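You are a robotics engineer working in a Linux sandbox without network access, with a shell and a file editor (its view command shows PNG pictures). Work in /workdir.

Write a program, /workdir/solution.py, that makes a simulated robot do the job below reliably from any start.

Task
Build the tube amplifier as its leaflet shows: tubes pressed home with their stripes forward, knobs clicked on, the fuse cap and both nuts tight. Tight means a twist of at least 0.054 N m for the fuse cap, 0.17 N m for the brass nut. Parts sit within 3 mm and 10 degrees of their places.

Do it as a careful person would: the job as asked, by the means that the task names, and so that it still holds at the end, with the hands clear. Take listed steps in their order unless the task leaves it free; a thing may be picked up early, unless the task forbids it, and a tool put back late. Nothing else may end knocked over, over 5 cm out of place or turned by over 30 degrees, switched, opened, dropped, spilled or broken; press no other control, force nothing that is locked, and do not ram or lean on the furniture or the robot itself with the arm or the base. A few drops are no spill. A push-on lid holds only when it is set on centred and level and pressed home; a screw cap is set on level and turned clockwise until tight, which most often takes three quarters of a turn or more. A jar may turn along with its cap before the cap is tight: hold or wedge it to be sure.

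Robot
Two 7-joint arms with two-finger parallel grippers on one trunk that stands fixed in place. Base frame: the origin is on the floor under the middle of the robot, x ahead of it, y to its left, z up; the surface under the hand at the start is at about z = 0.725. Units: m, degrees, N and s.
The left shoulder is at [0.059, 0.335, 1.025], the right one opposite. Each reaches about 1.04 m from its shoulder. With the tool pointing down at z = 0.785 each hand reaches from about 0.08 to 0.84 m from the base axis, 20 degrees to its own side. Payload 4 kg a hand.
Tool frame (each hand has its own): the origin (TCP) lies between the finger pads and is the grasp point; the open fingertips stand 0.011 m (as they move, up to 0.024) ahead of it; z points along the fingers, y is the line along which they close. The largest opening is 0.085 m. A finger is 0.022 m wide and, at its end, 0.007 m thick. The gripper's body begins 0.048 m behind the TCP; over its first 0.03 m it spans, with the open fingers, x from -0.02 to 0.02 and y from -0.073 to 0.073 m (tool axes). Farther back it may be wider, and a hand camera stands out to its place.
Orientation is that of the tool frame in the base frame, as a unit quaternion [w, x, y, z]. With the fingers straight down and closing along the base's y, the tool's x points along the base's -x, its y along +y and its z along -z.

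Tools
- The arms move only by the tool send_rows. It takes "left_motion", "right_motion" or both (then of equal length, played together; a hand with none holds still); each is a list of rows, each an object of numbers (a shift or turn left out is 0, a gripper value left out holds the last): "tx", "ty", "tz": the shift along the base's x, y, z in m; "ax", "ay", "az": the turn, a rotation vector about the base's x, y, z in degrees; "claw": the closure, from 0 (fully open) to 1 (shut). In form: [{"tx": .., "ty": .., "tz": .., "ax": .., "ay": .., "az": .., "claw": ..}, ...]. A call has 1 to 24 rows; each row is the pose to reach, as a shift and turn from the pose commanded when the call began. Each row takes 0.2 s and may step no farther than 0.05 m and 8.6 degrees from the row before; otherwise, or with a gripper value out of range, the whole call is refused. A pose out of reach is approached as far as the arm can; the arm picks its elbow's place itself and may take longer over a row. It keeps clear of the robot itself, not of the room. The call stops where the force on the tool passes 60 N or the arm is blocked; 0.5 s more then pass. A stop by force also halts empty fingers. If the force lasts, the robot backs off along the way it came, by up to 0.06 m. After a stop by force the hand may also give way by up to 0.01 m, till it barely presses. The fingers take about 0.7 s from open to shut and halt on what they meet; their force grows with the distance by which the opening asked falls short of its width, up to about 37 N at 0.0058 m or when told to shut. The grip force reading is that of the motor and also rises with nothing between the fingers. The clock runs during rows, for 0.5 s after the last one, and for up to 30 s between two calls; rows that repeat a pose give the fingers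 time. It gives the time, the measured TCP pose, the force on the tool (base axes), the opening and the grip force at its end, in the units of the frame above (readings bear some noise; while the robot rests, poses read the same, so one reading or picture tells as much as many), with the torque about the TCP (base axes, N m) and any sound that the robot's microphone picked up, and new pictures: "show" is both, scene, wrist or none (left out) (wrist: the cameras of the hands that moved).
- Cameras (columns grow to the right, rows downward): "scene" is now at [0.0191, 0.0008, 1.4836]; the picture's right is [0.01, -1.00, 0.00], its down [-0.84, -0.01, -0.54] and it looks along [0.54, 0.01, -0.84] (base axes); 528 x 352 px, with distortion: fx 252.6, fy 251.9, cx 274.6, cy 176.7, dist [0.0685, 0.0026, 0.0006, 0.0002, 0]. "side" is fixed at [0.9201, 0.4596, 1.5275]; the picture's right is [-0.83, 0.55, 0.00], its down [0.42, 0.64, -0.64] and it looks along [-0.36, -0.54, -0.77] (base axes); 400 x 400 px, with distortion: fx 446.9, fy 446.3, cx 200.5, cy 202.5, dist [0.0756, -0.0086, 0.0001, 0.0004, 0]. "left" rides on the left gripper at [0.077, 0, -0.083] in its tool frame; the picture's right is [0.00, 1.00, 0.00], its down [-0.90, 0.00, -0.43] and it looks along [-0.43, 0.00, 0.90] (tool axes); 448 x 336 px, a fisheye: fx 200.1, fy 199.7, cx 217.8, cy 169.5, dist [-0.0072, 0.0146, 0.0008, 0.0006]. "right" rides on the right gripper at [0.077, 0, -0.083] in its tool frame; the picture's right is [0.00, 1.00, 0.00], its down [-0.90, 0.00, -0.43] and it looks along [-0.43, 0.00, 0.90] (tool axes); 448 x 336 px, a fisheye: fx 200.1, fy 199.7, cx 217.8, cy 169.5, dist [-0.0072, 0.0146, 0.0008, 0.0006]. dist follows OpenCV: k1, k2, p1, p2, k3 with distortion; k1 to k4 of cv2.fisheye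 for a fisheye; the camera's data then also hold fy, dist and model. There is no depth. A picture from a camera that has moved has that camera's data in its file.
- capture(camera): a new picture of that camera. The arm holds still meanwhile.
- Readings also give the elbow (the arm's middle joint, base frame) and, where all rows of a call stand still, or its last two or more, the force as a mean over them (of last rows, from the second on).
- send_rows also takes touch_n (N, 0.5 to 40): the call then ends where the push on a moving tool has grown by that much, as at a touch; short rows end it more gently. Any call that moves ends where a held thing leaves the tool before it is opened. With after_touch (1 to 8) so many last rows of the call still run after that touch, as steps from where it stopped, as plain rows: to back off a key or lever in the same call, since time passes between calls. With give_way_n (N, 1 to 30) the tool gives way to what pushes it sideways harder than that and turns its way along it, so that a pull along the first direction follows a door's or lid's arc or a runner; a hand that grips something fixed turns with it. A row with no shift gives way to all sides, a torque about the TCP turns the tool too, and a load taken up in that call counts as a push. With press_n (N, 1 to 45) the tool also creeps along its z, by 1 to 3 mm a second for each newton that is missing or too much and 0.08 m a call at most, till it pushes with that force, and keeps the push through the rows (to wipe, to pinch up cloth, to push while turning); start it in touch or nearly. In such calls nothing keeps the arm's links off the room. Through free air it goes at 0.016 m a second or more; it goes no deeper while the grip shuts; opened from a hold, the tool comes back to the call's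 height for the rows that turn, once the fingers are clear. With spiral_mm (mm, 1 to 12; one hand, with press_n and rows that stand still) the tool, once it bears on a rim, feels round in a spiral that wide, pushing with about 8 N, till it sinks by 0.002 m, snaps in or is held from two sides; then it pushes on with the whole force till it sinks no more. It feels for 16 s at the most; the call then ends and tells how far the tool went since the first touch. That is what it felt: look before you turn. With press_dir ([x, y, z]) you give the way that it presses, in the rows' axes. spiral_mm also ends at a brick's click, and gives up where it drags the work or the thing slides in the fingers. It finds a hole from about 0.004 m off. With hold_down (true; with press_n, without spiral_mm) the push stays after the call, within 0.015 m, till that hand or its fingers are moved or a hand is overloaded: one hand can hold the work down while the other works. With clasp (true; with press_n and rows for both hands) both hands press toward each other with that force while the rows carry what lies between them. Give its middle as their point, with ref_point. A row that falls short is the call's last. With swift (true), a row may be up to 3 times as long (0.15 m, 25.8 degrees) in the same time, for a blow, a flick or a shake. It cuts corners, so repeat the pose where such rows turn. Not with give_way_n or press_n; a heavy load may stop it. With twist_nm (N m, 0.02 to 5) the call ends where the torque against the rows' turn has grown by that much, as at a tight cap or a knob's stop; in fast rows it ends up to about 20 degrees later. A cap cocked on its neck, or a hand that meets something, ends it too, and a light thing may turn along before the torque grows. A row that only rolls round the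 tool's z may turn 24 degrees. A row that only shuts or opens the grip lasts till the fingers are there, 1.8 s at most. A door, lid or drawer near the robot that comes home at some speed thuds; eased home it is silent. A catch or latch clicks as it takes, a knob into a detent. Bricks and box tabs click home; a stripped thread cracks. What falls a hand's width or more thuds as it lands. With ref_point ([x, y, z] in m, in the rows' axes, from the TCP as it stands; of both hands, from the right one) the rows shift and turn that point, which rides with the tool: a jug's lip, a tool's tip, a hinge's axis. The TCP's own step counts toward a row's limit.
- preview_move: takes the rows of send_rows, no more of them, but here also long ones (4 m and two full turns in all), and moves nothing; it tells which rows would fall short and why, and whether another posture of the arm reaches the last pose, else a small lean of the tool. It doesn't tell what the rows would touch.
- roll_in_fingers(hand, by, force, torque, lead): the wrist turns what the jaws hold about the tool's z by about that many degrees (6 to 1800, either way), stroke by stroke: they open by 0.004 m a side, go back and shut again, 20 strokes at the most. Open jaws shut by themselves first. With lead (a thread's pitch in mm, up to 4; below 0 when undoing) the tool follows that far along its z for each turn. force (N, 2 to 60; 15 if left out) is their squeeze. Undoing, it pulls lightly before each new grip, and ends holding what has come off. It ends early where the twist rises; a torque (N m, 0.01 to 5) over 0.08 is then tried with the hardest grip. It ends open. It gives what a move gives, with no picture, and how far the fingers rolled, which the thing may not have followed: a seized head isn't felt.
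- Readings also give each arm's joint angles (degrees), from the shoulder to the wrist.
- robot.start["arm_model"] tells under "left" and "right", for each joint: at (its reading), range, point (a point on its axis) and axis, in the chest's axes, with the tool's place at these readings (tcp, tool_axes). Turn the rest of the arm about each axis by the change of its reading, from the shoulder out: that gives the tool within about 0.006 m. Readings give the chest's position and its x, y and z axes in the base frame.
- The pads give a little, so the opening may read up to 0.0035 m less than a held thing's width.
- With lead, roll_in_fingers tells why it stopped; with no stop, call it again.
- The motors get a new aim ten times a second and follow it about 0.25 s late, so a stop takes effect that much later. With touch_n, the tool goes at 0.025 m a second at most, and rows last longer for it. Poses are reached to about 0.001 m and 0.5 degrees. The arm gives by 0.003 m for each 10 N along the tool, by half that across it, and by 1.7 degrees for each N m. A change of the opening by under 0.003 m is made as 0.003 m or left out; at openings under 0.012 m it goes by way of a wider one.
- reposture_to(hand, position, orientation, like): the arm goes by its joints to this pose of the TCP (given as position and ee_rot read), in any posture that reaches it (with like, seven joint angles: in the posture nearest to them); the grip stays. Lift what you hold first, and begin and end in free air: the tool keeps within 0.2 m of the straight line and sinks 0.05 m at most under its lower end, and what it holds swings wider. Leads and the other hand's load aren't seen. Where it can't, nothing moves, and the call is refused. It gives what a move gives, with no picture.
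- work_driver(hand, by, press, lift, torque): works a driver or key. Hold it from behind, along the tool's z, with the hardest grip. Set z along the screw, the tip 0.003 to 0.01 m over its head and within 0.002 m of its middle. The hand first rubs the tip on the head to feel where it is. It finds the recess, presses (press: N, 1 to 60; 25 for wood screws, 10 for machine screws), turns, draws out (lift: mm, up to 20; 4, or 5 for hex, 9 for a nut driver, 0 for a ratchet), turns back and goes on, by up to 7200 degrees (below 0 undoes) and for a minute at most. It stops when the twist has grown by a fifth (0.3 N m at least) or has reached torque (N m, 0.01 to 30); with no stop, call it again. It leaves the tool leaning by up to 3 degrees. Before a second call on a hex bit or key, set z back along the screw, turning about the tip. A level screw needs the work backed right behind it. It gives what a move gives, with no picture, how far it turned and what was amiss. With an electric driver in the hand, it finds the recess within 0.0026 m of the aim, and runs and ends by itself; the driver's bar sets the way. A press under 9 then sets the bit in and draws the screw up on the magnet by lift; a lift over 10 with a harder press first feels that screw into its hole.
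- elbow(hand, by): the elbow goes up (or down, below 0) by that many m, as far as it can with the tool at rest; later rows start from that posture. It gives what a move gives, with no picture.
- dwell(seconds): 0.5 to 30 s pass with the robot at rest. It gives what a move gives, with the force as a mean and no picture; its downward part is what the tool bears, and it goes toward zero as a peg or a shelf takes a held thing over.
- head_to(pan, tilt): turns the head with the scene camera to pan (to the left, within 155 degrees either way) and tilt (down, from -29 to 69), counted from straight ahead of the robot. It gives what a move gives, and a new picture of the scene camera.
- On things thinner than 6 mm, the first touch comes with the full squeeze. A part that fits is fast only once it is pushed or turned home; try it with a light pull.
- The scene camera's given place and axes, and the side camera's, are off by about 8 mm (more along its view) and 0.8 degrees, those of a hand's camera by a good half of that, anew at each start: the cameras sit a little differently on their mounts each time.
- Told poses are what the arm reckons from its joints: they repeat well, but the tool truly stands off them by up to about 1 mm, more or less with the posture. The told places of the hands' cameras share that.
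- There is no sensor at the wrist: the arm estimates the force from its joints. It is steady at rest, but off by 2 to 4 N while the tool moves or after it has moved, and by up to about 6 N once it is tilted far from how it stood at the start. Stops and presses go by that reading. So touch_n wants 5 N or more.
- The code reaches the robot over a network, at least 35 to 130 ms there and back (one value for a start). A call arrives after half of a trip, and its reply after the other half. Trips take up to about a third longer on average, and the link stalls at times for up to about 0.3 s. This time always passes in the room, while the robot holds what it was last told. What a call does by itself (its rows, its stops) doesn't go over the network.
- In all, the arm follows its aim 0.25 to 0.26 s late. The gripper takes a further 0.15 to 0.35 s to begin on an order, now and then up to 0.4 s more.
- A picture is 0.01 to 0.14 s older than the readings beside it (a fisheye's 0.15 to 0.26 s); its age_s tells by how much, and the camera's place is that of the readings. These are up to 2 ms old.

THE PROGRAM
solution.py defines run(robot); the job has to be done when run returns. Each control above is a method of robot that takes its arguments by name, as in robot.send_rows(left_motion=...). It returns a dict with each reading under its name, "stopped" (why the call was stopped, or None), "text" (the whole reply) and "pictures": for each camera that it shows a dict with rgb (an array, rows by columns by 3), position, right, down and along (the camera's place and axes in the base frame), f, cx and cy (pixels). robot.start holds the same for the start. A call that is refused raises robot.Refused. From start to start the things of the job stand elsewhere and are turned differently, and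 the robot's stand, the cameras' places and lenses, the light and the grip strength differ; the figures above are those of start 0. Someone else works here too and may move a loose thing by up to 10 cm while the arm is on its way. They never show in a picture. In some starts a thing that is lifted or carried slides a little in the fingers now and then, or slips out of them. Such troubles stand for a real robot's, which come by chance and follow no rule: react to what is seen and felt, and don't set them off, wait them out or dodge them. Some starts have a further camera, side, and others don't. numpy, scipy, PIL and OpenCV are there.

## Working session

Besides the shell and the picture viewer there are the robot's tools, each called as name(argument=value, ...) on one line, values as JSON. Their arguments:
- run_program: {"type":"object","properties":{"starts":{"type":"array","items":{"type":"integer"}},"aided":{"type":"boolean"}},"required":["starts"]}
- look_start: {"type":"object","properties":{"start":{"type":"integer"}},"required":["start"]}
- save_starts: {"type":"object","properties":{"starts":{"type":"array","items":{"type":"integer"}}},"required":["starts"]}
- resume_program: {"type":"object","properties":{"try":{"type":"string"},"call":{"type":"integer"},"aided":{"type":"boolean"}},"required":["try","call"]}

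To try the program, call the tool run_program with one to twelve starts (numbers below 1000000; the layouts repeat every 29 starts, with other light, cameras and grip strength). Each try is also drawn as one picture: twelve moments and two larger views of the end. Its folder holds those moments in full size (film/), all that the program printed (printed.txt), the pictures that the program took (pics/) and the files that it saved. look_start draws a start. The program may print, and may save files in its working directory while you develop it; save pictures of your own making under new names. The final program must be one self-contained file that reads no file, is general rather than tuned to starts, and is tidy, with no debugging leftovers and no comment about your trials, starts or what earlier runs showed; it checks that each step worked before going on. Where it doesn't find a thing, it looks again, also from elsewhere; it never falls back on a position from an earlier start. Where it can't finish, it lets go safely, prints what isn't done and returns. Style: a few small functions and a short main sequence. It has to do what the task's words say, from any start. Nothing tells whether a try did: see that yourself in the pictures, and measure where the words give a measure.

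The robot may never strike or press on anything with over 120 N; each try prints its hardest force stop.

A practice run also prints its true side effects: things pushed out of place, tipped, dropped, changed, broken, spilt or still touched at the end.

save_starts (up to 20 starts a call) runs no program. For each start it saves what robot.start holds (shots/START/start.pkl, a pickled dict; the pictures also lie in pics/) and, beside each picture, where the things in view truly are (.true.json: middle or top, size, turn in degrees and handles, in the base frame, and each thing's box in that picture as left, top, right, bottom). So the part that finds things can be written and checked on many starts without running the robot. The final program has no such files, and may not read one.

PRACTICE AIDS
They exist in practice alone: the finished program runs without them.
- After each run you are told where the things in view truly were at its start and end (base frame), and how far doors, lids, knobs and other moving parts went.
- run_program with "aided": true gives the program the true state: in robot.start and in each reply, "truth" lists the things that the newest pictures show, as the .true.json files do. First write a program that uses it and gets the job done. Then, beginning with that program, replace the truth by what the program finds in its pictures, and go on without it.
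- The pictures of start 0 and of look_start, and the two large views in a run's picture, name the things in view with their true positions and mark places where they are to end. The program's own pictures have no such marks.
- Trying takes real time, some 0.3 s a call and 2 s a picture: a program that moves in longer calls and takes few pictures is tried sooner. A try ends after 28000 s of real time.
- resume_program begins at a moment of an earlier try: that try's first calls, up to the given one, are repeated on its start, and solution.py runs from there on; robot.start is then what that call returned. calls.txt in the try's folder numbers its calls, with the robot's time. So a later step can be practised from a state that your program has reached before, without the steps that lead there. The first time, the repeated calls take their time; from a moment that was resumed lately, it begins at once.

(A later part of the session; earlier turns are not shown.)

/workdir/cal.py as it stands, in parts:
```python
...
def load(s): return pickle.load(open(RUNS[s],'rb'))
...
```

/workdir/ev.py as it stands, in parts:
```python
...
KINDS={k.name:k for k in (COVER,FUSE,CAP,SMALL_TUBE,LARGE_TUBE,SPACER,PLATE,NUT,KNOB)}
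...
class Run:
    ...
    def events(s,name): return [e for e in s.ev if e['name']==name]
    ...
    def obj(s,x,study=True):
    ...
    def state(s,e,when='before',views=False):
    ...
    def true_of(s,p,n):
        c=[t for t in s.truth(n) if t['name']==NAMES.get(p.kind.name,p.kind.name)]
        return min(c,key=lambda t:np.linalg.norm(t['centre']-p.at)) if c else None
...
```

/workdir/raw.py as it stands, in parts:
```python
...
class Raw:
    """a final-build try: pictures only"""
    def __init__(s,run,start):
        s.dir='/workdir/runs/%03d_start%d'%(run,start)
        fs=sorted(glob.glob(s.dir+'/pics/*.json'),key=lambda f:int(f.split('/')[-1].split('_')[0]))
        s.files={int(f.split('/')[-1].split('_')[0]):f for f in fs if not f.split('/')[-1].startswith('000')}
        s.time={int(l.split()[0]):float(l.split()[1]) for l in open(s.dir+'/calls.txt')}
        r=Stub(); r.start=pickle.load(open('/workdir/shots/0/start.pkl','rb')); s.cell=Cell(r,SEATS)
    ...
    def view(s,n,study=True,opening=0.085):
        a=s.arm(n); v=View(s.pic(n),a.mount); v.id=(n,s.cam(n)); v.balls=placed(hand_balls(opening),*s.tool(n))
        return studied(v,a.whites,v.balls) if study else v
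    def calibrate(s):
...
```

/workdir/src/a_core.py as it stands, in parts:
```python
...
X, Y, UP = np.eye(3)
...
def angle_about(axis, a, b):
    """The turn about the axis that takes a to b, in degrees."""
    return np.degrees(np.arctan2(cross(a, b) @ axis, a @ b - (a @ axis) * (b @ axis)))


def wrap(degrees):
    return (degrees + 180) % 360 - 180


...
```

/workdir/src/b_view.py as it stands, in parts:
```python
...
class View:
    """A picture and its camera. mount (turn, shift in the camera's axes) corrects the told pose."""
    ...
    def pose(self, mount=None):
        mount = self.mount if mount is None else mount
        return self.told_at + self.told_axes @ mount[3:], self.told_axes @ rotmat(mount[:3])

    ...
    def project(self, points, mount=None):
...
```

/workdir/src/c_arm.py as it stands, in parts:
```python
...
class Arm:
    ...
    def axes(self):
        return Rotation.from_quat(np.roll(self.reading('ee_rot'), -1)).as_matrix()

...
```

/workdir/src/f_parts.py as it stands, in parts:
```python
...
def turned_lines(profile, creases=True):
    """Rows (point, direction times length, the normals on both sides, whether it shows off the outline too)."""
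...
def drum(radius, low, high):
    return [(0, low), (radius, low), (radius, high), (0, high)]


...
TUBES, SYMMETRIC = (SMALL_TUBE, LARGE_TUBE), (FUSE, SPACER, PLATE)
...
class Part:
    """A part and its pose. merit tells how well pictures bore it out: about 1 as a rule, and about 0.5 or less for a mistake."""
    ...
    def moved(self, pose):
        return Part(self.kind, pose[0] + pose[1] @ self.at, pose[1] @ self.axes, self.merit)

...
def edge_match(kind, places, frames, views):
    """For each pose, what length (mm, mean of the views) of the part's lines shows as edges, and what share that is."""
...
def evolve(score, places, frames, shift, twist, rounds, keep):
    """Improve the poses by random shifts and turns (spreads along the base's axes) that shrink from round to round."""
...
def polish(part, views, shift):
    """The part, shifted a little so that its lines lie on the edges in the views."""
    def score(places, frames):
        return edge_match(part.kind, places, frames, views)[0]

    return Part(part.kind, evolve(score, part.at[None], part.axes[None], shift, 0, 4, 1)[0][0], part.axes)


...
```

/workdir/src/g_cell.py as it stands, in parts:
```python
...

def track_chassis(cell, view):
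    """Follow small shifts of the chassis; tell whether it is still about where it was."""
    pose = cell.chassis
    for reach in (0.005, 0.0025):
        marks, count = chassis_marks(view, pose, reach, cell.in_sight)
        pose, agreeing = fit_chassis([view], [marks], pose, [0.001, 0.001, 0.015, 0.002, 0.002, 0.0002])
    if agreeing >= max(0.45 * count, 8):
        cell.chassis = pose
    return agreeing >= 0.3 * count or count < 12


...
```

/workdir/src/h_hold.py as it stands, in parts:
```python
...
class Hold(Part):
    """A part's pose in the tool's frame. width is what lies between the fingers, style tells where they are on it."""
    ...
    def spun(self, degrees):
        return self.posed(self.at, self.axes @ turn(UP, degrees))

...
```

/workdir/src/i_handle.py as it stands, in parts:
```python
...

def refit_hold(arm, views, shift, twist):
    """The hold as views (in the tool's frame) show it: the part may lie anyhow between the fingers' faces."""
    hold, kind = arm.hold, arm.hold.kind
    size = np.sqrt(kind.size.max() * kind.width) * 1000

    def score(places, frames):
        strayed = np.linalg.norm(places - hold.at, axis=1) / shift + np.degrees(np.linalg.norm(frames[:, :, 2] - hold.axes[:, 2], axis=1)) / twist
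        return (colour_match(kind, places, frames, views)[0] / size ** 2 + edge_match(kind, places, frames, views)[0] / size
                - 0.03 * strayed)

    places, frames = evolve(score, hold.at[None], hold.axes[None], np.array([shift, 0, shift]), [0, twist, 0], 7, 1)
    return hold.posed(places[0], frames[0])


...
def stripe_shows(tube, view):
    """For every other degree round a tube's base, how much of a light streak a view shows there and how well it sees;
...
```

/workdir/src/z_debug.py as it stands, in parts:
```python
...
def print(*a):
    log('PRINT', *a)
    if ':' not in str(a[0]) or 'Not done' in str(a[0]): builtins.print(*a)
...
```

```bash
cd /workdir && cat > mkstripes.py <<'EOF'
from raw import *
from multiprocessing import Pool
def small(v,at):
    c=np.clip(np.round(v.project(at)).astype(int)-70,0,[448-140,336-140]); w=copy(v); w.evidence=None
    w.rgb,w.edges,w.clear=(np.ascontiguousarray(x[c[1]:c[1]+140,c[0]:c[0]+140]) for x in (v.rgb,v.edges,v.clear)); w.centre=v.centre-c; return w.__dict__
def f(d):
    r=Run('/workdir/'+d); out=[]
    for e in r.events('track_chassis'):
        c=r.state(e,'after'); a=[a for a in c.arms if a.hold and a.hold.kind in TUBES]
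        if not a: continue
        a=a[0]; p=a.hold.moved((a.at,a.axes)); t=r.true_of(p,e['n']); hov=wrap(t['yaw']-angle_about(UP,X,p.axes[:,0]))
        if abs(a.opening-a.hold.width)>0.00015: continue
        rf=[x for x in r.events('refit_hold') if x['n']<=e['n']][-1]; V=r.obj(rf['args'][1]); h=a.hold.spun(hov)
        out.append((d[5:].replace('start','')+':%d'%e['n'],h.kind.name,h.at,h.axes,hov,[small(v,h.at) for v in V]))
    return out
with Pool(2) as P: D=sum(P.map(f,sorted(glob.glob(sys.argv[1]))),[])
pickle.dump(D,open(sys.argv[2],'wb')); print(len(D))
EOF
time python mkstripes.py 'runs/02[678]_start*' stripes.pkl
cat > t51.py <<'EOF'
from raw import *
from multiprocessing import Pool
def mk(d): v=View.__new__(View); v.__dict__=dict(d); return v
D=[(n,Hold(KINDS[k],at,ax,0.03,'top'),hov,[mk(v) for v in V]) for f in sys.argv[1:] for n,k,at,ax,hov,V in pickle.load(open(f,'rb'))]
Rw={}
for k,at,ax,W,true in pickle.load(open('t46.pkl','rb')):
    V=[]
    for st,n,a,b,m in W:
        if st not in Rw: Rw[st]=Raw(30,st); Rw[st].calibrate()
        v=Rw[st].view(n,opening=0.055); v.told_at,v.told_axes=a,b; V.append(v)
    D.append(('raw%d'%st,Hold(KINDS[k],at,ax,0.03,'top').spun(true),true,V))
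BASE={}
for K in TUBES:
    b=copy(K); b.lines=turned_lines(drum(15.5,-K.height*500+12.4,-K.height*500+31.4)).astype(np.float32); BASE[K]=b
def per_view(t,V,kind): return [Part(t.kind,polish(Part(kind,t.at,t.axes),[v],0.0008).at,t.axes) for v in V]
def joint(t,V,kind):
    def score(places,frames): return sum(edge_match(kind,t.at+places@v.pose()[1].T,np.repeat(t.axes[None],len(places),0),[v])[0] for v in V)
    s=evolve(score,np.zeros((1,3)),np.eye(3)[None],0.0008,0,4,1)[0][0]
    return [Part(t.kind,t.at+v.pose()[1]@s,t.axes) for v in V]
def angle(P,V):
    streaks, sights, fronts = map(np.array, zip(*[stripe_shows(p,v) for p,v in zip(P,V)]))
    streaks = ndimage.gaussian_filter1d(streaks, 1, mode='wrap')
    shine = np.median([np.roll(streak, -i) for streak, i in zip(ndimage.maximum_filter1d(streaks, 9, mode='wrap'), fronts)], 0)
    streaks = np.maximum(streaks - [np.roll(shine, i) for i in fronts], 0)
    twice = np.sort(ndimage.maximum_filter1d(streaks, 5, mode='wrap') * (sights > 0.02), 0)[-2]
    mean=(streaks * sights).sum(0) / (sights.sum(0) + 0.05); score = mean + 0.5 * twice
    i=score.argmax(); near=(i+np.arange(-6,7)); w=mean[near%180]**2
    return wrap(2*i+90),wrap(2*(near@w)/w.sum()+90)
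def f(i):
    n,t,hov,V=D[i]; t=t.spun(0.0); o=[]
    for P in (per_view(t,V,t.kind),per_view(t,V,BASE[t.kind]),joint(t,V,t.kind),joint(t,V,BASE[t.kind]),[t]*7): o+=angle(P,V)
    return o
with Pool(2) as P: E=np.array(P.map(f,range(len(D))))
print('all/base/jointall/jointbase/none x (argmax,centroid)'); F=E[:-3]
print('mean',F.mean(0).round(2)); print('sd  ',F.std(0).round(2)); print('max ',np.abs(F).max(0).round(1)); print(E[-3:].round(1))
for d,e in zip(D,F):
    if np.abs(e[:8]).max()>4.5: print(d[0],d[1].kind.name,e.round(1))
EOF
time python t51.py stripes.pkl
```

```text
135
all/base/jointall/jointbase/none x (argmax,centroid)
mean [ 0.03  0.07 -0.13 -0.17 -0.04 -0.03 -0.19 -0.19  0.68  0.66]
sd   [1.38 1.24 1.34 1.32 1.68 1.56 1.79 1.63 2.67 2.61]
max  [4.  4.2 6.  6.1 6.  5.3 8.  7.7 8.  8.8]
[[ 10.    9.2  10.    9.6   8.    7.8   8.    7.1   8.    8.2]
 [-10.   -9.   -4.   -4.5  -4.   -5.2  -4.   -5.4  -6.   -5.6]
 [ 12.   11.6   6.    6.2   6.    6.6   6.    5.2   6.    6.2]]
026_39:411 small tube [-2.  -4.2 -4.  -4.3 -4.  -4.6 -4.  -4.6 -2.  -3.7]
026_50:601 large tube [0.  0.4 0.  0.3 4.  4.5 4.  3.5 8.  8.8]
028_123:510 large tube [ 2.   1.7  6.   5.6  0.  -0.5  2.   1.9  2.   1.1]
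028_132:388 small tube [-2.  -2.7 -4.  -4.6 -2.  -3.1 -4.  -4.  -2.  -1.9]
028_135:454 large tube [-4.  -3.1 -6.  -6.1 -6.  -5.3 -8.  -7.7 -6.  -6. ]
real	1m43.748s
user	2m42.474s
sys	0m16.798s

real	2m16.992s
user	3m52.516s
sys	0m2.798s
```

```bash
cd /workdir && wc -l src/*.py && cat build.sh && ls runs | tail -30
```

```text
    75 src/a_core.py
    50 src/b_view.py
   200 src/c_arm.py
   132 src/d_chassis.py
   208 src/e_space.py
   417 src/f_parts.py
   325 src/g_cell.py
   232 src/h_hold.py
   225 src/i_handle.py
   255 src/j_build.py
    13 src/x_all.py
    53 src/x_collect.py
    41 src/x_e2.py
    29 src/x_explore.py
    99 src/x_mech.py
    16 src/x_settle.py
    10 src/x_spin.py
    74 src/y_helpers.py
   114 src/z_debug.py
  2568 total
#!/bin/bash
# build.sh [debug]
cd /workdir
if [ "$1" = final ]; then cat src/[a-w]_*.py > solution.py; else cat src/[a-w]_*.py src/z_debug.py $2 > solution.py; fi
python -c "import solution" && echo built $(wc -l < solution.py)
027_start33
027_start47
027_start56
027_start57
028_start120
028_start121
028_start122
028_start123
028_start124
028_start125
028_start127
028_start128
028_start129
028_start132
028_start135
028_start137
029_start128
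030_start203
030_start204
030_start205
030_start206
030_start208
030_start211
030_start213
030_start217
030_start225
030_start227
030_start229
030_start231
x024_47
```

```bash
cd /workdir && cat src/a_core.py src/b_view.py src/c_arm.py
```

```text
"""Build the tube amplifier in the order of its leaflet.

The chassis is found by its edges and sockets, which also calibrates the hands' cameras, and the loose parts by their
colours and outlines. Each part is looked at closely, gripped, turned upright on the table or between the hands if
need be, and set on its seat. A snap or a touch confirms it there before the next one is fetched.
"""
from copy import copy
from functools import cache
from itertools import product

import cv2
import numpy as np
from scipy import ndimage
from scipy.spatial.transform import Rotation

X, Y, UP = np.eye(3)


def unit(v):
    v = np.asarray(v, float)
    return v / (np.linalg.norm(v, axis=-1, keepdims=True) + 1e-12)


def cross(a, b):
    return np.array([a[1] * b[2] - a[2] * b[1], a[2] * b[0] - a[0] * b[2], a[0] * b[1] - a[1] * b[0]])


def rotmat(w):
    return cv2.Rodrigues(np.asarray(w, float))[0]


def rotvec(R):
    return Rotation.from_matrix(R).as_rotvec()


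def turn(axis, degrees):
    return rotmat(unit(axis) * np.radians(degrees))


def angle_between(a, b):
    return np.degrees(np.arccos(np.clip(unit(a) @ unit(b), -1, 1)))


def angle_about(axis, a, b):
    """The turn about the axis that takes a to b, in degrees."""
    return np.degrees(np.arctan2(cross(a, b) @ axis, a @ b - (a @ axis) * (b @ axis)))


def wrap(degrees):
    return (degrees + 180) % 360 - 180


def heading(degrees):
    return np.array([np.cos(np.radians(degrees)), np.sin(np.radians(degrees)), 0.0])


def frame(z, x):
    """Axes (as columns) with the given z and an x as near to the given one as can be."""
    z = unit(z)
    x = unit(x - z * (x @ z))
    return np.c_[x, cross(z, x), z]


def down(azimuth, tilt=0.0):
    """Tool axes with the fingers down and the camera towards the azimuth; a tilt raises the camera."""
    return frame(-UP, heading(azimuth)) @ turn(Y, tilt)


def inverse(at, axes):
    return -axes.T @ at, axes.T


def apart(a, b):
    """The level distance of two points."""
    return np.hypot(a[0] - b[0], a[1] - b[1])


# --- Pictures ---

class View:
    """A picture and its camera. mount (turn, shift in the camera's axes) corrects the told pose."""

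    def __init__(self, picture, mount):
        self.rgb = picture['rgb'].astype(np.float32)
        self.told_at = np.array(picture['position'], float)
        self.told_axes = frame(picture['along'], np.array(picture['right'], float))
        self.focal = np.array([picture['f'], picture['fy']])
        self.centre = np.array([picture['cx'], picture['cy']])
        self.dist = np.array(picture['dist'], float)
        self.fisheye = picture['model'] == 'fisheye'
        self.mount = mount

    def pose(self, mount=None):
        mount = self.mount if mount is None else mount
        return self.told_at + self.told_axes @ mount[3:], self.told_axes @ rotmat(mount[:3])

    def moved(self, pose):
        view = copy(self)
        view.told_at, view.told_axes = pose[0] + pose[1] @ self.told_at, pose[1] @ self.told_axes
        return view

    def project(self, points, mount=None):
        at, axes, k, focal, centre = (v.astype(points.dtype) for v in (*self.pose(mount), self.dist, self.focal, self.centre))
        c = (points - at) @ axes
        if self.fisheye:
            radius = np.hypot(c[..., 0], c[..., 1]) + 1e-9
            angle = np.arctan2(radius, c[..., 2])
            s = angle * angle
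            scale = angle * (1 + s * (k[0] + s * (k[1] + s * (k[2] + s * k[3])))) / radius
        else:
            depth = np.maximum(c[..., 2], 1e-3)
            s = (c[..., 0] ** 2 + c[..., 1] ** 2) / depth ** 2
            scale = (1 + s * (k[0] + s * k[1])) / depth
        return c[..., :2] * scale[..., None] * focal + centre

    def sample(self, points, image=None):
        """The picture's colours at a grid of points."""
        uv = self.project(points).astype(np.float32)
        return cv2.remap(self.rgb if image is None else image, uv[..., 0], uv[..., 1], cv2.INTER_LINEAR)

    def shows(self, points):
        """Whether points lie well inside the picture."""
        uv = self.project(points)
        inside = (uv > 4).all(-1) & (uv < np.array(self.rgb.shape[1::-1]) - 5).all(-1)
        return inside & ((np.linalg.norm(uv - self.centre, axis=-1) < 205) | (not self.fisheye))


# --- Arms ---

UPPER_ARM, FOREARM, HAND = 0.4208, 0.3143, 0.3095
CAMERA_AT, CAMERA_ALONG = np.array([0.0778, 0, -0.0825]), unit([-0.431, 0, 0.902])
MAX_OPENING = 0.085


class Trouble(Exception):
    """A step did not work."""


class Fast(Exception):
    """A part that was to be taken off its seat sits fast there."""


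def tip_ahead(opening):
    """How far the fingertips stand ahead of the TCP."""
    return np.sqrt(0.0572 ** 2 - (opening / 2 - 0.0052) ** 2) - 0.0327


def rows_between(start, goal, step, turn_step):
    turned = np.degrees(np.linalg.norm(rotvec(goal[1] @ start[1].T)))
    return max(np.linalg.norm(goal[0] - start[0]) / step, turned / turn_step)


def straight(start, goal, step=0.045, turn_step=8.2):
    """Poses along a straight line."""
    shift, twist = goal[0] - start[0], rotvec(goal[1] @ start[1].T)
    count = int(rows_between(start, goal, step, turn_step)) + 1
    return [(start[0] + share * shift, rotmat(share * twist) @ start[1]) for share in np.arange(1, count + 1) / count]


class Arm:
    """One arm with its gripper and camera. aim is the pose last commanded, hold the part in its fingers,
    and source the pose in which it picked that up."""

    def __init__(self, cell, name):
        self.cell, self.robot, self.name = cell, cell.robot, name
        self.side = 1 if name == 'left' else -1
        self.shoulder = np.array([0.059, 0.335 * self.side, 1.025])
        self.model = self.robot.start['arm_model'][name]
        self.mount, self.whites, self.hold, self.source = np.zeros(6), None, None, None
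        self.aim = self.at, self.axes

    @property
    def other(self):
        return self.cell.arms[self.side > 0]

    def reading(self, key):
        return np.array(self.cell.reply[f'{self.name}_{key}'], float)

    @property
    def at(self):
        return self.reading('position')

    @property
    def axes(self):
        return Rotation.from_quat(np.roll(self.reading('ee_rot'), -1)).as_matrix()

    @property
    def opening(self):
        return float(self.reading('width'))

    def forward(self, joints):
        """The tool's pose at these joint angles, and each joint's point and axis."""
        R, shift, pivots, axes = np.eye(3), np.array(self.robot.start['chest position']), [], []
        for point, axis, angle in zip(self.model['point'], self.model['axis'], joints - self.model['at']):
            pivots.append(R @ point + shift)
            axes.append(R @ axis)
            R = R @ rotmat(np.multiply(axis, np.radians(angle)))
            shift = pivots[-1] - R @ point
        x, _, z = np.array(self.model['tool_axes'])
        return R @ self.model['tcp'] + shift, R @ frame(z, x), np.array(pivots), np.array(axes)

    def elbow_drift(self, joints):
        """How far the elbow stands to the side of its highest place."""
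        pivots = self.forward(joints)[2]
        return abs((pivots[3] - self.shoulder) @ unit(cross(UP, pivots[5] - self.shoulder)))

    def rows_before_drift(self, poses, most):
        """Through how many of the poses the joints, moving as little as they can, keep the elbow's drift under this."""
        joints = self.reading('joint angles')
        for count, (at, axes) in enumerate(poses):
            for _ in range(3):
                tool_at, tool_axes, pivots, hinges = self.forward(joints)
                error = np.r_[at - tool_at, 0.3 * cv2.Rodrigues(axes @ tool_axes.T)[0].ravel()]
                J = np.r_[np.cross(hinges, tool_at - pivots).T, 0.3 * hinges.T]
                joints = joints + np.degrees(J.T @ np.linalg.solve(J @ J.T + 2e-4 * np.eye(6), error))
            if self.elbow_drift(joints) > most or pivots[3, 1] < self.cell.wall + 0.11 + 0.004 * count:
                return count
        return len(poses)

    def tangled(self):
        """Whether the shoulder or the wrist has flipped over, or the wrist is at the end of its roll."""
        joints = self.reading('joint angles')
        return joints[5] < 5 or np.any(np.abs(joints[::2]) > [130, 110, 170, 173])

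    def joints_for(self, at, axes):
        """Joint angles with the elbow up, and the distance from shoulder to wrist."""
        reach = at - HAND * axes[:, 2] - self.shoulder
        span = np.linalg.norm(reach)
        across = unit([-reach[1], reach[0], 0])
        fold = np.arccos(np.clip((span ** 2 - UPPER_ARM ** 2 - FOREARM ** 2) / (2 * UPPER_ARM * FOREARM), -1, 1))
        lean = np.arccos(reach[2] / span) - np.arctan2(FOREARM * np.sin(fold), UPPER_ARM + FOREARM * np.cos(fold))
        forearm = rotmat(across * (lean + fold))[:, 2]
        hinge = unit(cross(forearm, axes[:, 2]))
        return np.array([-self.side * np.degrees(np.arctan2(reach[1], reach[0])), np.degrees(lean), 0, np.degrees(fold),
                         self.side * angle_about(forearm, across, hinge), angle_between(forearm, axes[:, 2]),
                         self.side * angle_about(axes[:, 2], hinge, -axes[:, 1])]), span

    def pose_for(self, joints):
        """The inverse of joints_for."""
        upper = turn(UP, -self.side * joints[0]) @ turn(Y, joints[1])
        fore = upper @ turn(Y, joints[3])
        axes = fore @ turn(UP, self.side * joints[4]) @ turn(Y, joints[5]) @ turn(UP, self.side * joints[6] + 180)
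        return self.shoulder + UPPER_ARM * upper[:, 2] + FOREARM * fore[:, 2] + HAND * axes[:, 2], axes

    def strain(self, at, axes):
        """0 for an easy pose, growing towards the arm's limits, and infinite beyond them."""
        joints, span = self.joints_for(at, axes)
        wrist = at - HAND * axes[:, 2]
        used = np.array([(span - 0.67) / 0.058, (joints[0] - 45) / 35, (18 - joints[1]) / 13, (joints[3] - 120) / 20, (abs(joints[4]) - 100) / 40,
                         (joints[5] - 100) / 13, (40 - joints[5]) / 20, (abs(joints[6]) - 120) / 40,
                         (self.cell.wall + 0.22 - wrist[1]) / 0.06, (0.30 - apart(wrist, parking(self.other)[0])) / 0.12,
                         (0.26 - np.linalg.norm(wrist - self.other.shoulder)) / 0.09])
        return np.inf if used.max() > 1 else float(np.sum(np.maximum(used, 0) ** 2))

    def send(self, poses, **options):
        """Play poses (at, axes) as rows; tell why the call stopped, if it did."""
        claw = {'claw': options.pop('claw')} if 'claw' in options else {}
        at, axes = self.aim
        rows = [dict(zip(('tx', 'ty', 'tz', 'ax', 'ay', 'az'),
                         map(float, np.r_[p - at, np.degrees(rotvec(R @ axes.T))])), **claw) for p, R in poses]
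        reply = self.cell.reply = self.robot.send_rows(**{self.name + '_motion': rows}, **options)
        self.cell.snaps += 'snap' in (reply.get('heard') or '')
        self.aim = (self.at, self.axes) if reply['stopped'] or 'press_n' in options else poses[-1]
        if self.hold and self.opening < 0.6 * self.hold.width:
            raise Trouble(f'the {self.hold.kind.name} slipped out of the fingers')
        return reply['stopped']

    def swing(self, start, goal, step=0.045):
        """Poses along which the joints turn evenly, so that they stay within their ranges."""
        first, last = self.joints_for(*start)[0], self.joints_for(*goal)[0]
        first[6] += 360 * round((self.reading('joint angles')[6] - first[6]) / 360)
        coarse = [self.pose_for(joints) for joints in np.linspace(first, last, 9)]
        count = int(8 * max(rows_between(*leg, step, 7.8) for leg in zip(coarse, coarse[1:]))) + 1
        return [self.pose_for(joints) for joints in np.linspace(first, last, count + 1)[1:-1]] + [goal]

    def play(self, poses, **options):
        for first in range(0, len(poses), 21):
            if stopped := self.send(poses[first:first + 21], **options):
                return stopped

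    def line(self, at, axes=None, step=0.045, **options):
        return self.play(straight(self.aim, (at, self.aim[1] if axes is None else axes), step), **options)

    def glide(self, poses):
        """Go through free air, and raise the elbow whenever it is about to drift aside."""
        while poses:
            count = self.rows_before_drift(poses[:21], 0.11)
            if count < len(poses[:21]) and self.elbow_drift(self.reading('joint angles')) > 0.07:
                self.cell.reply = self.robot.elbow(hand=self.name, by=0.3)
                count = self.rows_before_drift(poses[:21], max(0.11, self.elbow_drift(self.reading('joint angles')) + 0.03))
            if stopped := self.send(poses[:max(count, 2)]):
                return stopped
            poses = poses[max(count, 2):]

    def set_opening(self, opening):
        self.send([self.aim], claw=float(np.clip(1 - opening / MAX_OPENING, 0, 1)))
        return self.opening

    def ease(self):
        """Take back the push that a press has left."""
        for _ in range(3):
            push = self.reading('contact_force')[2]
            if push > 4:
                self.line(self.aim[0] + UP * 0.0007 * push)
                self.aim = self.at, self.aim[1]

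    def touch(self, at, step=0.003):
        """Go on to a place till the tool is stopped twice at the same point; tell whether it was."""
        for _ in range(5):
            before = self.at
            if not self.line(at, step=step, touch_n=6):
                return False
            if np.linalg.norm(self.at - before) < 0.0008:
                break
        return True

    def rest(self):
        """Let the arm settle, and take its pose for the aim where they differ."""
        self.cell.reply = self.robot.dwell(seconds=0.5)
        if rows_between((self.at, self.axes), self.aim, 0.0014, 0.8) > 1:
            self.aim = self.at, self.axes

    def capture(self):
        self.rest()
        return View(self.robot.capture(camera=self.name)['pictures'][self.name], self.mount)
```

```bash
cd /workdir && cat src/d_chassis.py src/e_space.py
```

```text
# --- Seeing the chassis ---

# The chassis's frame: origin on its top plate amid the sockets, x to the right, y to the back.
TABLE_Z, MAT_Z, DECK_Z = 0.725, 0.735, 0.7708
DECK_X, DECK_FRONT, DECK_BACK = 0.1292, -0.0695, 0.0795
SOCKETS = [np.array([x, 0, 0.014]) for x in (-0.064, -0.022, 0.022, 0.064)]
SHAFTS = [np.array([x, -0.047, 0]) for x in (-0.060, 0, 0.060)]
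STUDS = [np.array([x, 0, 0.051]) for x in (-0.117, 0.117)]
FUSE_HOLDER = np.array([0.075, 0.055, 0.022])
TRANSFORMER = np.array([-0.030, 0.055, 0.034])

PIN_HOLES = np.array([0.0088 * heading(a) for a in np.arange(22.5, 360, 45)])
DIAL_TICKS = np.array([0.0155 * heading(a) for a in np.arange(-45, 226, 27)])
SPOTS = ([(p, PIN_HOLES, 0.04) for p in SOCKETS] + [(p, DIAL_TICKS, 0.012) for p in SHAFTS]
         + [(np.array([p[0], -0.0218, 0]), np.zeros((1, 3)), 0.06) for p in SOCKETS])
EDGES = ([(np.array([s * DECK_X, y, -0.0006]), s * X) for s in (-1, 1) for y in np.r_[-0.06:-0.01:4j, 0.015:0.07:4j]]
         + [(np.array([x, DECK_FRONT, -0.001]), -Y) for x in (-0.12, -0.1, -0.08, -0.04, -0.02, 0.02, 0.04, 0.08, 0.1, 0.12)]
         + [(np.array([x, DECK_BACK, -0.0008]), Y) for x in np.r_[-0.12:-0.09:3j, 0.02:0.12:7j]])


def plane_grid(at, axes, half_x, half_y, cell):
    """Points of a plane; rows run along its y, columns along its x."""
    xs, ys = (np.arange(-round(h / cell), round(h / cell) + 1) * cell for h in (half_x, half_y))
    return at + xs[None, :, None] * axes[:, 0] + ys[:, None, None] * axes[:, 1]


def match_pattern(image, grid, pattern, half, yaws):
    """The best place and yaw of pattern(x, y) in a picture of a level grid, and its score."""
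    cell = grid[0, 1, 0] - grid[0, 0, 0]
    best = (-np.inf,)
    for yaw in yaws:
        local = plane_grid(np.zeros(3), turn(UP, -yaw), half, half, cell)
        template = pattern(local[..., 0], local[..., 1]).astype(np.float32)
        score = cv2.filter2D(image, -1, template / np.abs(template).sum(), borderType=cv2.BORDER_CONSTANT)
        if score.max() > best[0]:
            best = (score.max(), grid[np.unravel_index(score.argmax(), score.shape)], yaw)
    return best


def deck_pattern(x, y):
    """Light where the top plate is, dark just round it and at the transformer and the fuse holder."""
    outside = np.maximum(np.abs(x) - DECK_X, np.maximum(DECK_FRONT - y, y - DECK_BACK))
    dark = (((outside > 0) & (outside < 0.012)) | (np.hypot(x - FUSE_HOLDER[0], y - FUSE_HOLDER[1]) < 0.009)
            | ((np.abs(x - TRANSFORMER[0]) < 0.034) & (np.abs(y - TRANSFORMER[1]) < 0.02)))
    light = (outside < 0) & ~dark & ((outside > -0.02) | (y > 0.025))
    return light / light.sum() - dark / dark.sum()


def search_chassis(view, near, reach, yaws, cell):
    grid = plane_grid(np.r_[near[:2], DECK_Z], np.eye(3), reach + 0.17, reach + 0.17, cell)
    blue = view.sample(grid)[..., 2]
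    _, at, yaw = match_pattern(np.minimum(blue / np.percentile(blue, 93), 1), grid, deck_pattern, 0.17, yaws)
    return at, turn(UP, yaw)


def find_spot(view, at, axes, dots, least, reach):
    """The pixel where a group of dark dots best fits, near a point of the chassis."""
    cell, margin = 0.0003, np.abs(dots).max() + 0.004
    grid = plane_grid(at, axes, margin + reach, margin + reach, cell)
    patch = np.log(view.sample(grid)[..., 1] + 8)
    darkness = np.clip(cv2.GaussianBlur(patch, (0, 0), 7) - cv2.GaussianBlur(patch, (0, 0), 2), -3 * least, 5 * least)
    middle, n = len(grid) // 2, int(reach / cell)
    shifts = np.round(dots[:, :2] / cell).astype(int) + middle
    score = np.mean([darkness[v - n:v + n + 1, u - n:u + n + 1] for u, v in shifts], 0)
    v, u = np.unravel_index(score.argmax(), score.shape)
    if score.max() > least and 0 < min(u, v) and max(u, v) < 2 * n:
        weight = np.maximum(score - 0.8 * score.max(), 0) * (np.hypot(*np.ogrid[-v:2 * n + 1 - v, -u:2 * n + 1 - u]) < 4)
        v, u = (np.array(ndimage.center_of_mass(weight)) - n) * cell
        return view.project(at + axes @ [u, v, 0])


def find_edge(view, at, outward, along, reach):
    """The pixel where the light top plate ends, and the edge's normal in the picture."""
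    grid = plane_grid(at, np.c_[outward, along], reach + 0.002, 0.004, 0.0002)
    profile = ((view.sample(grid)[..., 2] / 255) ** 2.2).mean(0)
    drop = -ndimage.gaussian_filter1d(profile, 3, order=1)
    i = drop.argmax()
    if 9 < i < len(drop) - 10 and profile[i + 10] < 0.7 * profile[i - 10] and profile[i - 10] > 0.03:
        point = grid[len(grid) // 2, i]
        tangent = unit(view.project(point + 0.002 * along) - view.project(point))
        return view.project(point), np.array([-tangent[1], tangent[0]])


def chassis_marks(view, pose, reach, in_sight):
    """Rows (point of the chassis, its pixel, the direction in which that pixel is known), and how many could be had."""
    at, axes = pose
    spots, edges = ([mark for mark in marks if in_sight(view, at + axes @ mark[0])] for marks in (SPOTS, EDGES))
    rows = []
    for point, dots, least in spots:
        pixel = find_spot(view, at + axes @ point, axes, dots, least, reach)
        if pixel is not None:
            rows += [np.r_[point, pixel, direction] for direction in np.eye(2) * (1.5 if len(dots) > 1 else 1)]
    for point, outward in edges:
        found = find_edge(view, at + axes @ point, axes @ outward, axes @ cross(UP, outward), reach)
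        rows += [np.r_[point, found[0], 0.6 * found[1]]] if found else []
    return np.reshape(rows, (-1, 7)), 2 * len(spots) + len(edges)


def fit_chassis(views, marks, pose, spread, mounts=()):
    """The pose that fits the marks best, and how many of them agree. spread tells how far it may turn and shift.
    The cameras' mounts that are given are fitted in place, and each view may be a little off on its own."""
    scale = np.r_[spread, np.tile([0.01] * 3 + [0.004] * 3, len(mounts)), np.tile([0.0012] * 3 + [0.0004] * 3, len(views))]
    x = np.r_[np.zeros(6), np.ravel(mounts), np.zeros(6 * len(views))]

    def misses(view, rows, change):
        points = pose[0] + change[3:6] + rows[:, :3] @ (rotmat(change[:3]) @ pose[1]).T
        return np.sum((view.project(points, view.mount + change[6:]) - rows[:, 3:5]) * rows[:, 5:], 1)

    for tolerance in (5, 3, 2, 1, 0.5, 0.4, 0.4):
        normal, agreeing = np.diag((0.3 / scale) ** 2), 0
        slope = normal @ x
        for number, (view, rows) in enumerate(zip(views, marks), 1 + len(mounts)):
            blocks = [0, number] + [i + 1 for i, mount in enumerate(mounts) if mount is view.mount]
            index = (6 * np.array(blocks)[:, None] + np.arange(6)).ravel()
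            miss = misses(view, rows, x[index[:12]])
            J = np.array([misses(view, rows, x[index[:12]] + step) - miss for step in 1e-6 * np.eye(12)]) / 1e-6
            J = np.r_[J, J[6:]][:len(index)]
            weighted = J / (1 + (miss / tolerance) ** 2)
            normal[np.ix_(index, index)] += weighted @ J.T
            slope[index] += weighted @ miss
            agreeing += np.sum(np.abs(miss) < 1)
        x -= np.linalg.solve(normal, slope)
        for mount, fitted in zip(mounts, x[6:].reshape(-1, 6)):
            mount[:] = fitted
    return (pose[0] + x[3:6], rotmat(x[:3]) @ pose[1]), agreeing


def deck_colour(views, pose):
    points = pose[0] + np.array([[[x, y, 0] for x in (-0.1, -0.09, 0.09, 0.1) for y in (-0.05, -0.03, 0.03)]]) @ pose[1].T
    return np.median(np.concatenate([view.sample(points)[view.shows(points)] for view in views]), 0)


# --- Moving clear of things ---

class Solid:
    """A box, or a cylinder about its z, by its middle, axes and half sizes. A loose one may be nudged at need."""

    def __init__(self, at, axes, half, cylinder=False, loose=False):
        self.at, self.axes, self.half = np.asarray(at, float), axes, np.asarray(half, float)
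        self.cylinder, self.loose = cylinder, loose

    def moved(self, pose):
        return Solid(pose[0] + pose[1] @ self.at, pose[1] @ self.axes, self.half, self.cylinder, self.loose)

    def distance(self, points):
        local = (points - self.at) @ self.axes
        if self.cylinder:
            beyond = np.stack([np.hypot(local[..., 0], local[..., 1]), np.abs(local[..., 2])], -1) - self.half[1:]
        else:
            beyond = np.abs(local) - self.half
        return np.linalg.norm(np.maximum(beyond, 0), axis=-1) + np.minimum(beyond.max(-1), 0)


def box(low, high):
    return Solid(np.add(low, high) / 2, np.eye(3), np.subtract(high, low) / 2)


def post(foot, radius, height):
    return Solid(np.asarray(foot) + UP * height / 2, np.eye(3), [radius, radius, abs(height) / 2], True)


def hand_balls(opening):
    """Balls (x, y, z, radius in the tool's frame) that fill the gripper, its camera and the wrist."""
    y, tip = opening / 2, tip_ahead(opening)
    half = [(x, y + 0.0035, tip - back, 0.0042) for x in (-0.0078, 0, 0.0078) for back in (0.0035, 0.011, 0.019, 0.027)]
    half += [(x, y + out, tip - back, 0.009) for x in (-0.007, 0.007)
             for out, back in ((0.007, 0.038), (0.012, 0.048), (0.023, 0.049))]
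    half += [(x, out, z, 0.012) for x in (-0.009, 0.009)
             for out, z in ((0.008, -0.060), (y / 2 + 0.018, tip - 0.062), (y / 2 + 0.040, tip - 0.066))]
    half += [(0, y / 4 + 0.047, -0.085, 0.017), (-0.05, 0.009, -0.074, 0.014), (-0.048, 0.008, -0.094, 0.015),
             (0.082, 0.013, -0.099, 0.02), (0.08, 0.032, -0.101, 0.018), (0.058, 0.02, -0.118, 0.024)]
    middle = [(0, 0, -0.094, 0.037), (0, 0, -0.12, 0.042), (0, 0, -0.16, 0.047), (0, 0, -0.21, 0.05),
              (0, 0, -0.26, 0.06), (0, 0, -HAND, 0.08)]
    return np.vstack([half, np.multiply(half, [1, -1, 1, 1]), middle])


def placed(balls, at, axes):
    return np.c_[at + balls[:, :3] @ axes.T, balls[:, 3]]


def hand_solids(arm):
    return [solid.moved((arm.at, arm.axes)) for solid in (
        box([-0.012, -arm.opening / 2 - 0.008, -0.02], [0.012, arm.opening / 2 + 0.008, 0.024]),
        box([-0.021, -0.073, -0.1], [0.021, 0.073, -0.015]), box([-0.064, -0.025, -0.11], [0, 0.025, -0.06]),
        box([0, -0.05, -0.14], [0.102, 0.05, -0.079]), post([0, 0, -0.06], 0.05, -0.33))]


def carried_balls(arm):
    """Balls that fill the hand and what it holds."""
    balls = hand_balls(arm.opening)
    if arm.hold:
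        size = arm.hold.kind.size
        radius, long = np.median(size) / 2, size.argmax()
        along = np.linspace(-1, 1, 9) * (size[long] / 2 - radius / 2)
        balls = np.r_[balls, np.c_[arm.hold.at + along[:, None] * arm.hold.axes[:, long], np.full(9, radius)]]
    return balls


def clearances(balls, poses, solids):
    """For each pose of the tool (rows) and each solid (columns), the least gap between the balls and the solid."""
    points = np.array([at + balls[:, :3] @ axes.T for at, axes in poses])
    low, high = points.min((0, 1)), points.max((0, 1))
    gaps = np.full((len(poses), len(solids)), 0.05)
    for i, solid in enumerate(solids):
        if np.linalg.norm(solid.at - np.clip(solid.at, low, high)) < np.linalg.norm(solid.half) + 0.1:
            gaps[:, i] = np.minimum(0.05, (solid.distance(points) - balls[:, 3]).min(1))
    return gaps


OVER_DECK = box([-0.137, DECK_FRONT, -0.035], [0.137, DECK_BACK, 0.05])


def chassis_solids():
    return ([box([-0.137, DECK_FRONT - 0.002, -0.035], [0.137, DECK_BACK, 0]),
             box(TRANSFORMER - [0.034, 0.018, TRANSFORMER[2]], TRANSFORMER + [0.034, 0.018, 0]),
             post(FUSE_HOLDER, 0.007, -FUSE_HOLDER[2])]
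            + [post(p, 0.018, -p[2]) for p in SOCKETS] + [post(p, 0.003, -p[2]) for p in STUDS]
            + [post(p, 0.003, 0.015) for p in SHAFTS])


# The mat's frame: origin under its middle on the floor, x away from the robot, y to the left.
GROUND = [box([-1, -1, 0.5], [1, 1, TABLE_Z]), box([-0.14, -0.27, TABLE_Z], [0.14, 0.27, MAT_Z])]
PLATE_RESTS = [box([0.06, y - 0.004, MAT_Z], [0.13, y + 0.004, 0.747]) for y in (-0.09, 0.09)]
RACK = box([-0.004, 0.157, MAT_Z], [0.128, 0.265, 0.751])
RACK_TOP = [box([low, 0.158, MAT_Z], [high, 0.264, 0.751]) for low, high in ((-0.003, 0.009), (0.031, 0.094), (0.116, 0.127))]
FUSE_STAND = post([0.105, -0.24, MAT_Z], 0.009, 0.012)
ROOM = [box([-1, -0.8, 0.5], [1, -0.58, 2]), box([0.24, -0.6, 1.15], [0.5, 0.6, 1.4])]
OFF_LIMITS = [box([0.165, -1, 0.5], [1, -0.4, 1]), box([-1, -1, 0.5], [-0.395, 1, 1]), box([0.35, -1, 0.5], [1, 1, 1]),
              box([-1, -1, 0.5], [1, -0.56, 1]), box([-1, 0.545, 0.5], [1, 1, 1])]
BY_THE_TRAY = box([0.11, -1, 0.5], [1, -0.36, 1])
CLUTTER = [box([-0.17, side * 0.45 - 0.17, 0.5], [0.45, side * 0.45 + 0.17, 0.785]) for side in (-1, 1)]
UNSEEN = box([-2, -2, 0], [2, 2, 0.83])
# The leaflet's frame is the mat's, shifted to the left or right.
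LEAFLET = Solid([0.262, 0, 0.85], turn(Y, 27), [0.02, 0.215, 0.155])
BEHIND_LEAFLET, LEAFLET_FOOT = box([0.177, -0.225, 0.5], [0.6, 0.225, 1]), box([0.168, -0.2, 0.5], [0.2, 0.2, 1])


def raised(arm, pose, height):
    """The pose lifted to a height, and drawn towards the shoulder as far as the arm needs."""
    at, axes = pose
    at = np.r_[at[:2], max(at[2], height)]
    while at[2] > pose[0][2] and arm.joints_for(at, axes)[1] > 0.722:
        at = at + 0.005 * unit((arm.shoulder - at) * [1, 1, 0])
    return at, axes


def route(arm, goal):
    """Poses along the lowest way to a goal that clears everything known: up, across and down."""
    def way(height, step):
        first, last = raised(arm, arm.aim, height), raised(arm, goal, height)
        return straight(arm.aim, first, step) + arm.swing(first, last, step) + straight(last, goal, step)

    balls, solids = carried_balls(arm), [UNSEEN] + arm.cell.in_the_way() + hand_solids(arm.other)
    rise = np.r_[0.6, [0.2] * (len(solids) - 1)]
    ends = clearances(balls, [arm.aim, goal], solids) - 0.002
    best = (-np.inf, None)
    for height in (0, 0.80, 0.83, 0.86, 0.89, 0.92, 0.95, 0.99, 1.03, 1.08):
        poses = way(height, 0.012)
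        away = np.linalg.norm(np.array([at for at, _ in poses])[:, None] - [arm.aim[0], goal[0]], axis=2)
        spare = (clearances(balls, poses, solids) - np.minimum((ends + rise * away[..., None]).min(1), 0.02)).min()
        if spare > best[0] + 0.001:
            best = (spare, height)
        if spare >= 0:
            break
    return way(best[1], 0.045)


def parking(arm):
    return np.array([0.42, 0.36 * arm.side, 0.94]), down(-30 * arm.side)


def untangle(arm):
    """Go to the parking place by the joints."""
    arm.line(*raised(arm, arm.aim, 0.97))
    at, axes = parking(arm)
    arm.cell.reply = arm.robot.reposture_to(hand=arm.name, position=at.tolist(), like=arm.joints_for(at, axes)[0].tolist(),
                                            orientation=np.roll(Rotation.from_matrix(axes).as_quat(), 1).tolist())
    arm.aim = arm.at, arm.axes


def travel(arm, at, axes, alone=True):
    """Go to a pose; alone, the other arm first gets out of the way."""
    if alone:
        park(arm.other)
    for _ in range(3):
        if arm.tangled():
            untangle(arm)
        stopped = arm.glide(route(arm, (at, axes)))
        if rows_between((arm.at, arm.axes), (at, axes), 0.002, 1) > 1:
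            arm.rest()
        if rows_between((arm.at, arm.axes), (at, axes), 0.003, 1.5) < 1:
            return
        if stopped:
            break
    raise Trouble(f'the {arm.name} hand did not get to {at.round(3)}')


def preset(arm, opening):
    """Set empty fingers to an opening, after rising as far as they need to meet nothing."""
    if abs(arm.opening - opening) > 0.001:
        balls = np.vstack([hand_balls(each) for each in np.linspace(arm.opening, opening, 6)])
        poses = [raised(arm, arm.aim, arm.aim[0][2] + rise) for rise in np.arange(0, 0.12, 0.01)]
        gaps = clearances(balls, poses, arm.cell.obstacles() if arm.cell.chassis else GROUND).min(1)
        if first := np.argmax(np.minimum(gaps, 0.005)):
            arm.line(*poses[first], step=0.015)
        arm.set_opening(opening)


def park(arm):
    if np.linalg.norm(arm.at - parking(arm)[0]) > 0.01:
        travel(arm, *parking(arm), alone=False)


def screened(point, eye, screens):
    """How far the screens come into the sight of a point from the eye: 0 not at all, 1 and more where they hide it."""
    way = point + np.arange(0.012, 0.13, 0.008)[:, None] * unit(eye - point)
    return max([np.clip(1 - solid.distance(way).min() / 0.012, 0, 2) for solid in screens], default=0)


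def viewpoint(arm, target, distance, azimuth=None, slant=10.0, unlike=(), screens=()):
    """A clear, easy pose whose camera shows the target past the screens, from about this azimuth and slant,
    and not as the views unlike."""
    balls, solids, now = carried_balls(arm), arm.cell.in_the_way(), angle_about(UP, X, arm.aim[1][:, 0])
    wish = -UP if azimuth is None else -turn(cross(UP, heading(azimuth)), slant) @ UP
    choices = []
    for turned, lean, farther in product(range(0, 360, 15), (-28, -15, 0, 12, 25, 38, 50), (0, 0.03, 0.07, 0.13)):
        axes = down(turned, 25.5 - lean)
        along = axes @ CAMERA_ALONG
        cost = ((angle_between(along, wish) - slant * (azimuth is None)) / 12) ** 2 + (wrap(turned - now) / 150) ** 2
        cost += farther / 0.02 + sum(max(0, 32 - angle_between(along, target - view.told_at)) / 4 for view in unlike)
        choices.append((cost, target - axes @ CAMERA_AT - along * (distance + farther), axes))
    best = (np.inf, None)
    for cost, at, axes in sorted(choices, key=lambda choice: choice[0]):
        if cost < best[0]:
            cost += 2 * arm.strain(at, axes) + 9 * screened(target, at + axes @ CAMERA_AT, screens)
            if cost < best[0] and clearances(balls, [(at, axes)], solids).min() > 0.015:
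                best = (cost, (at, axes))
    return best[1]
```

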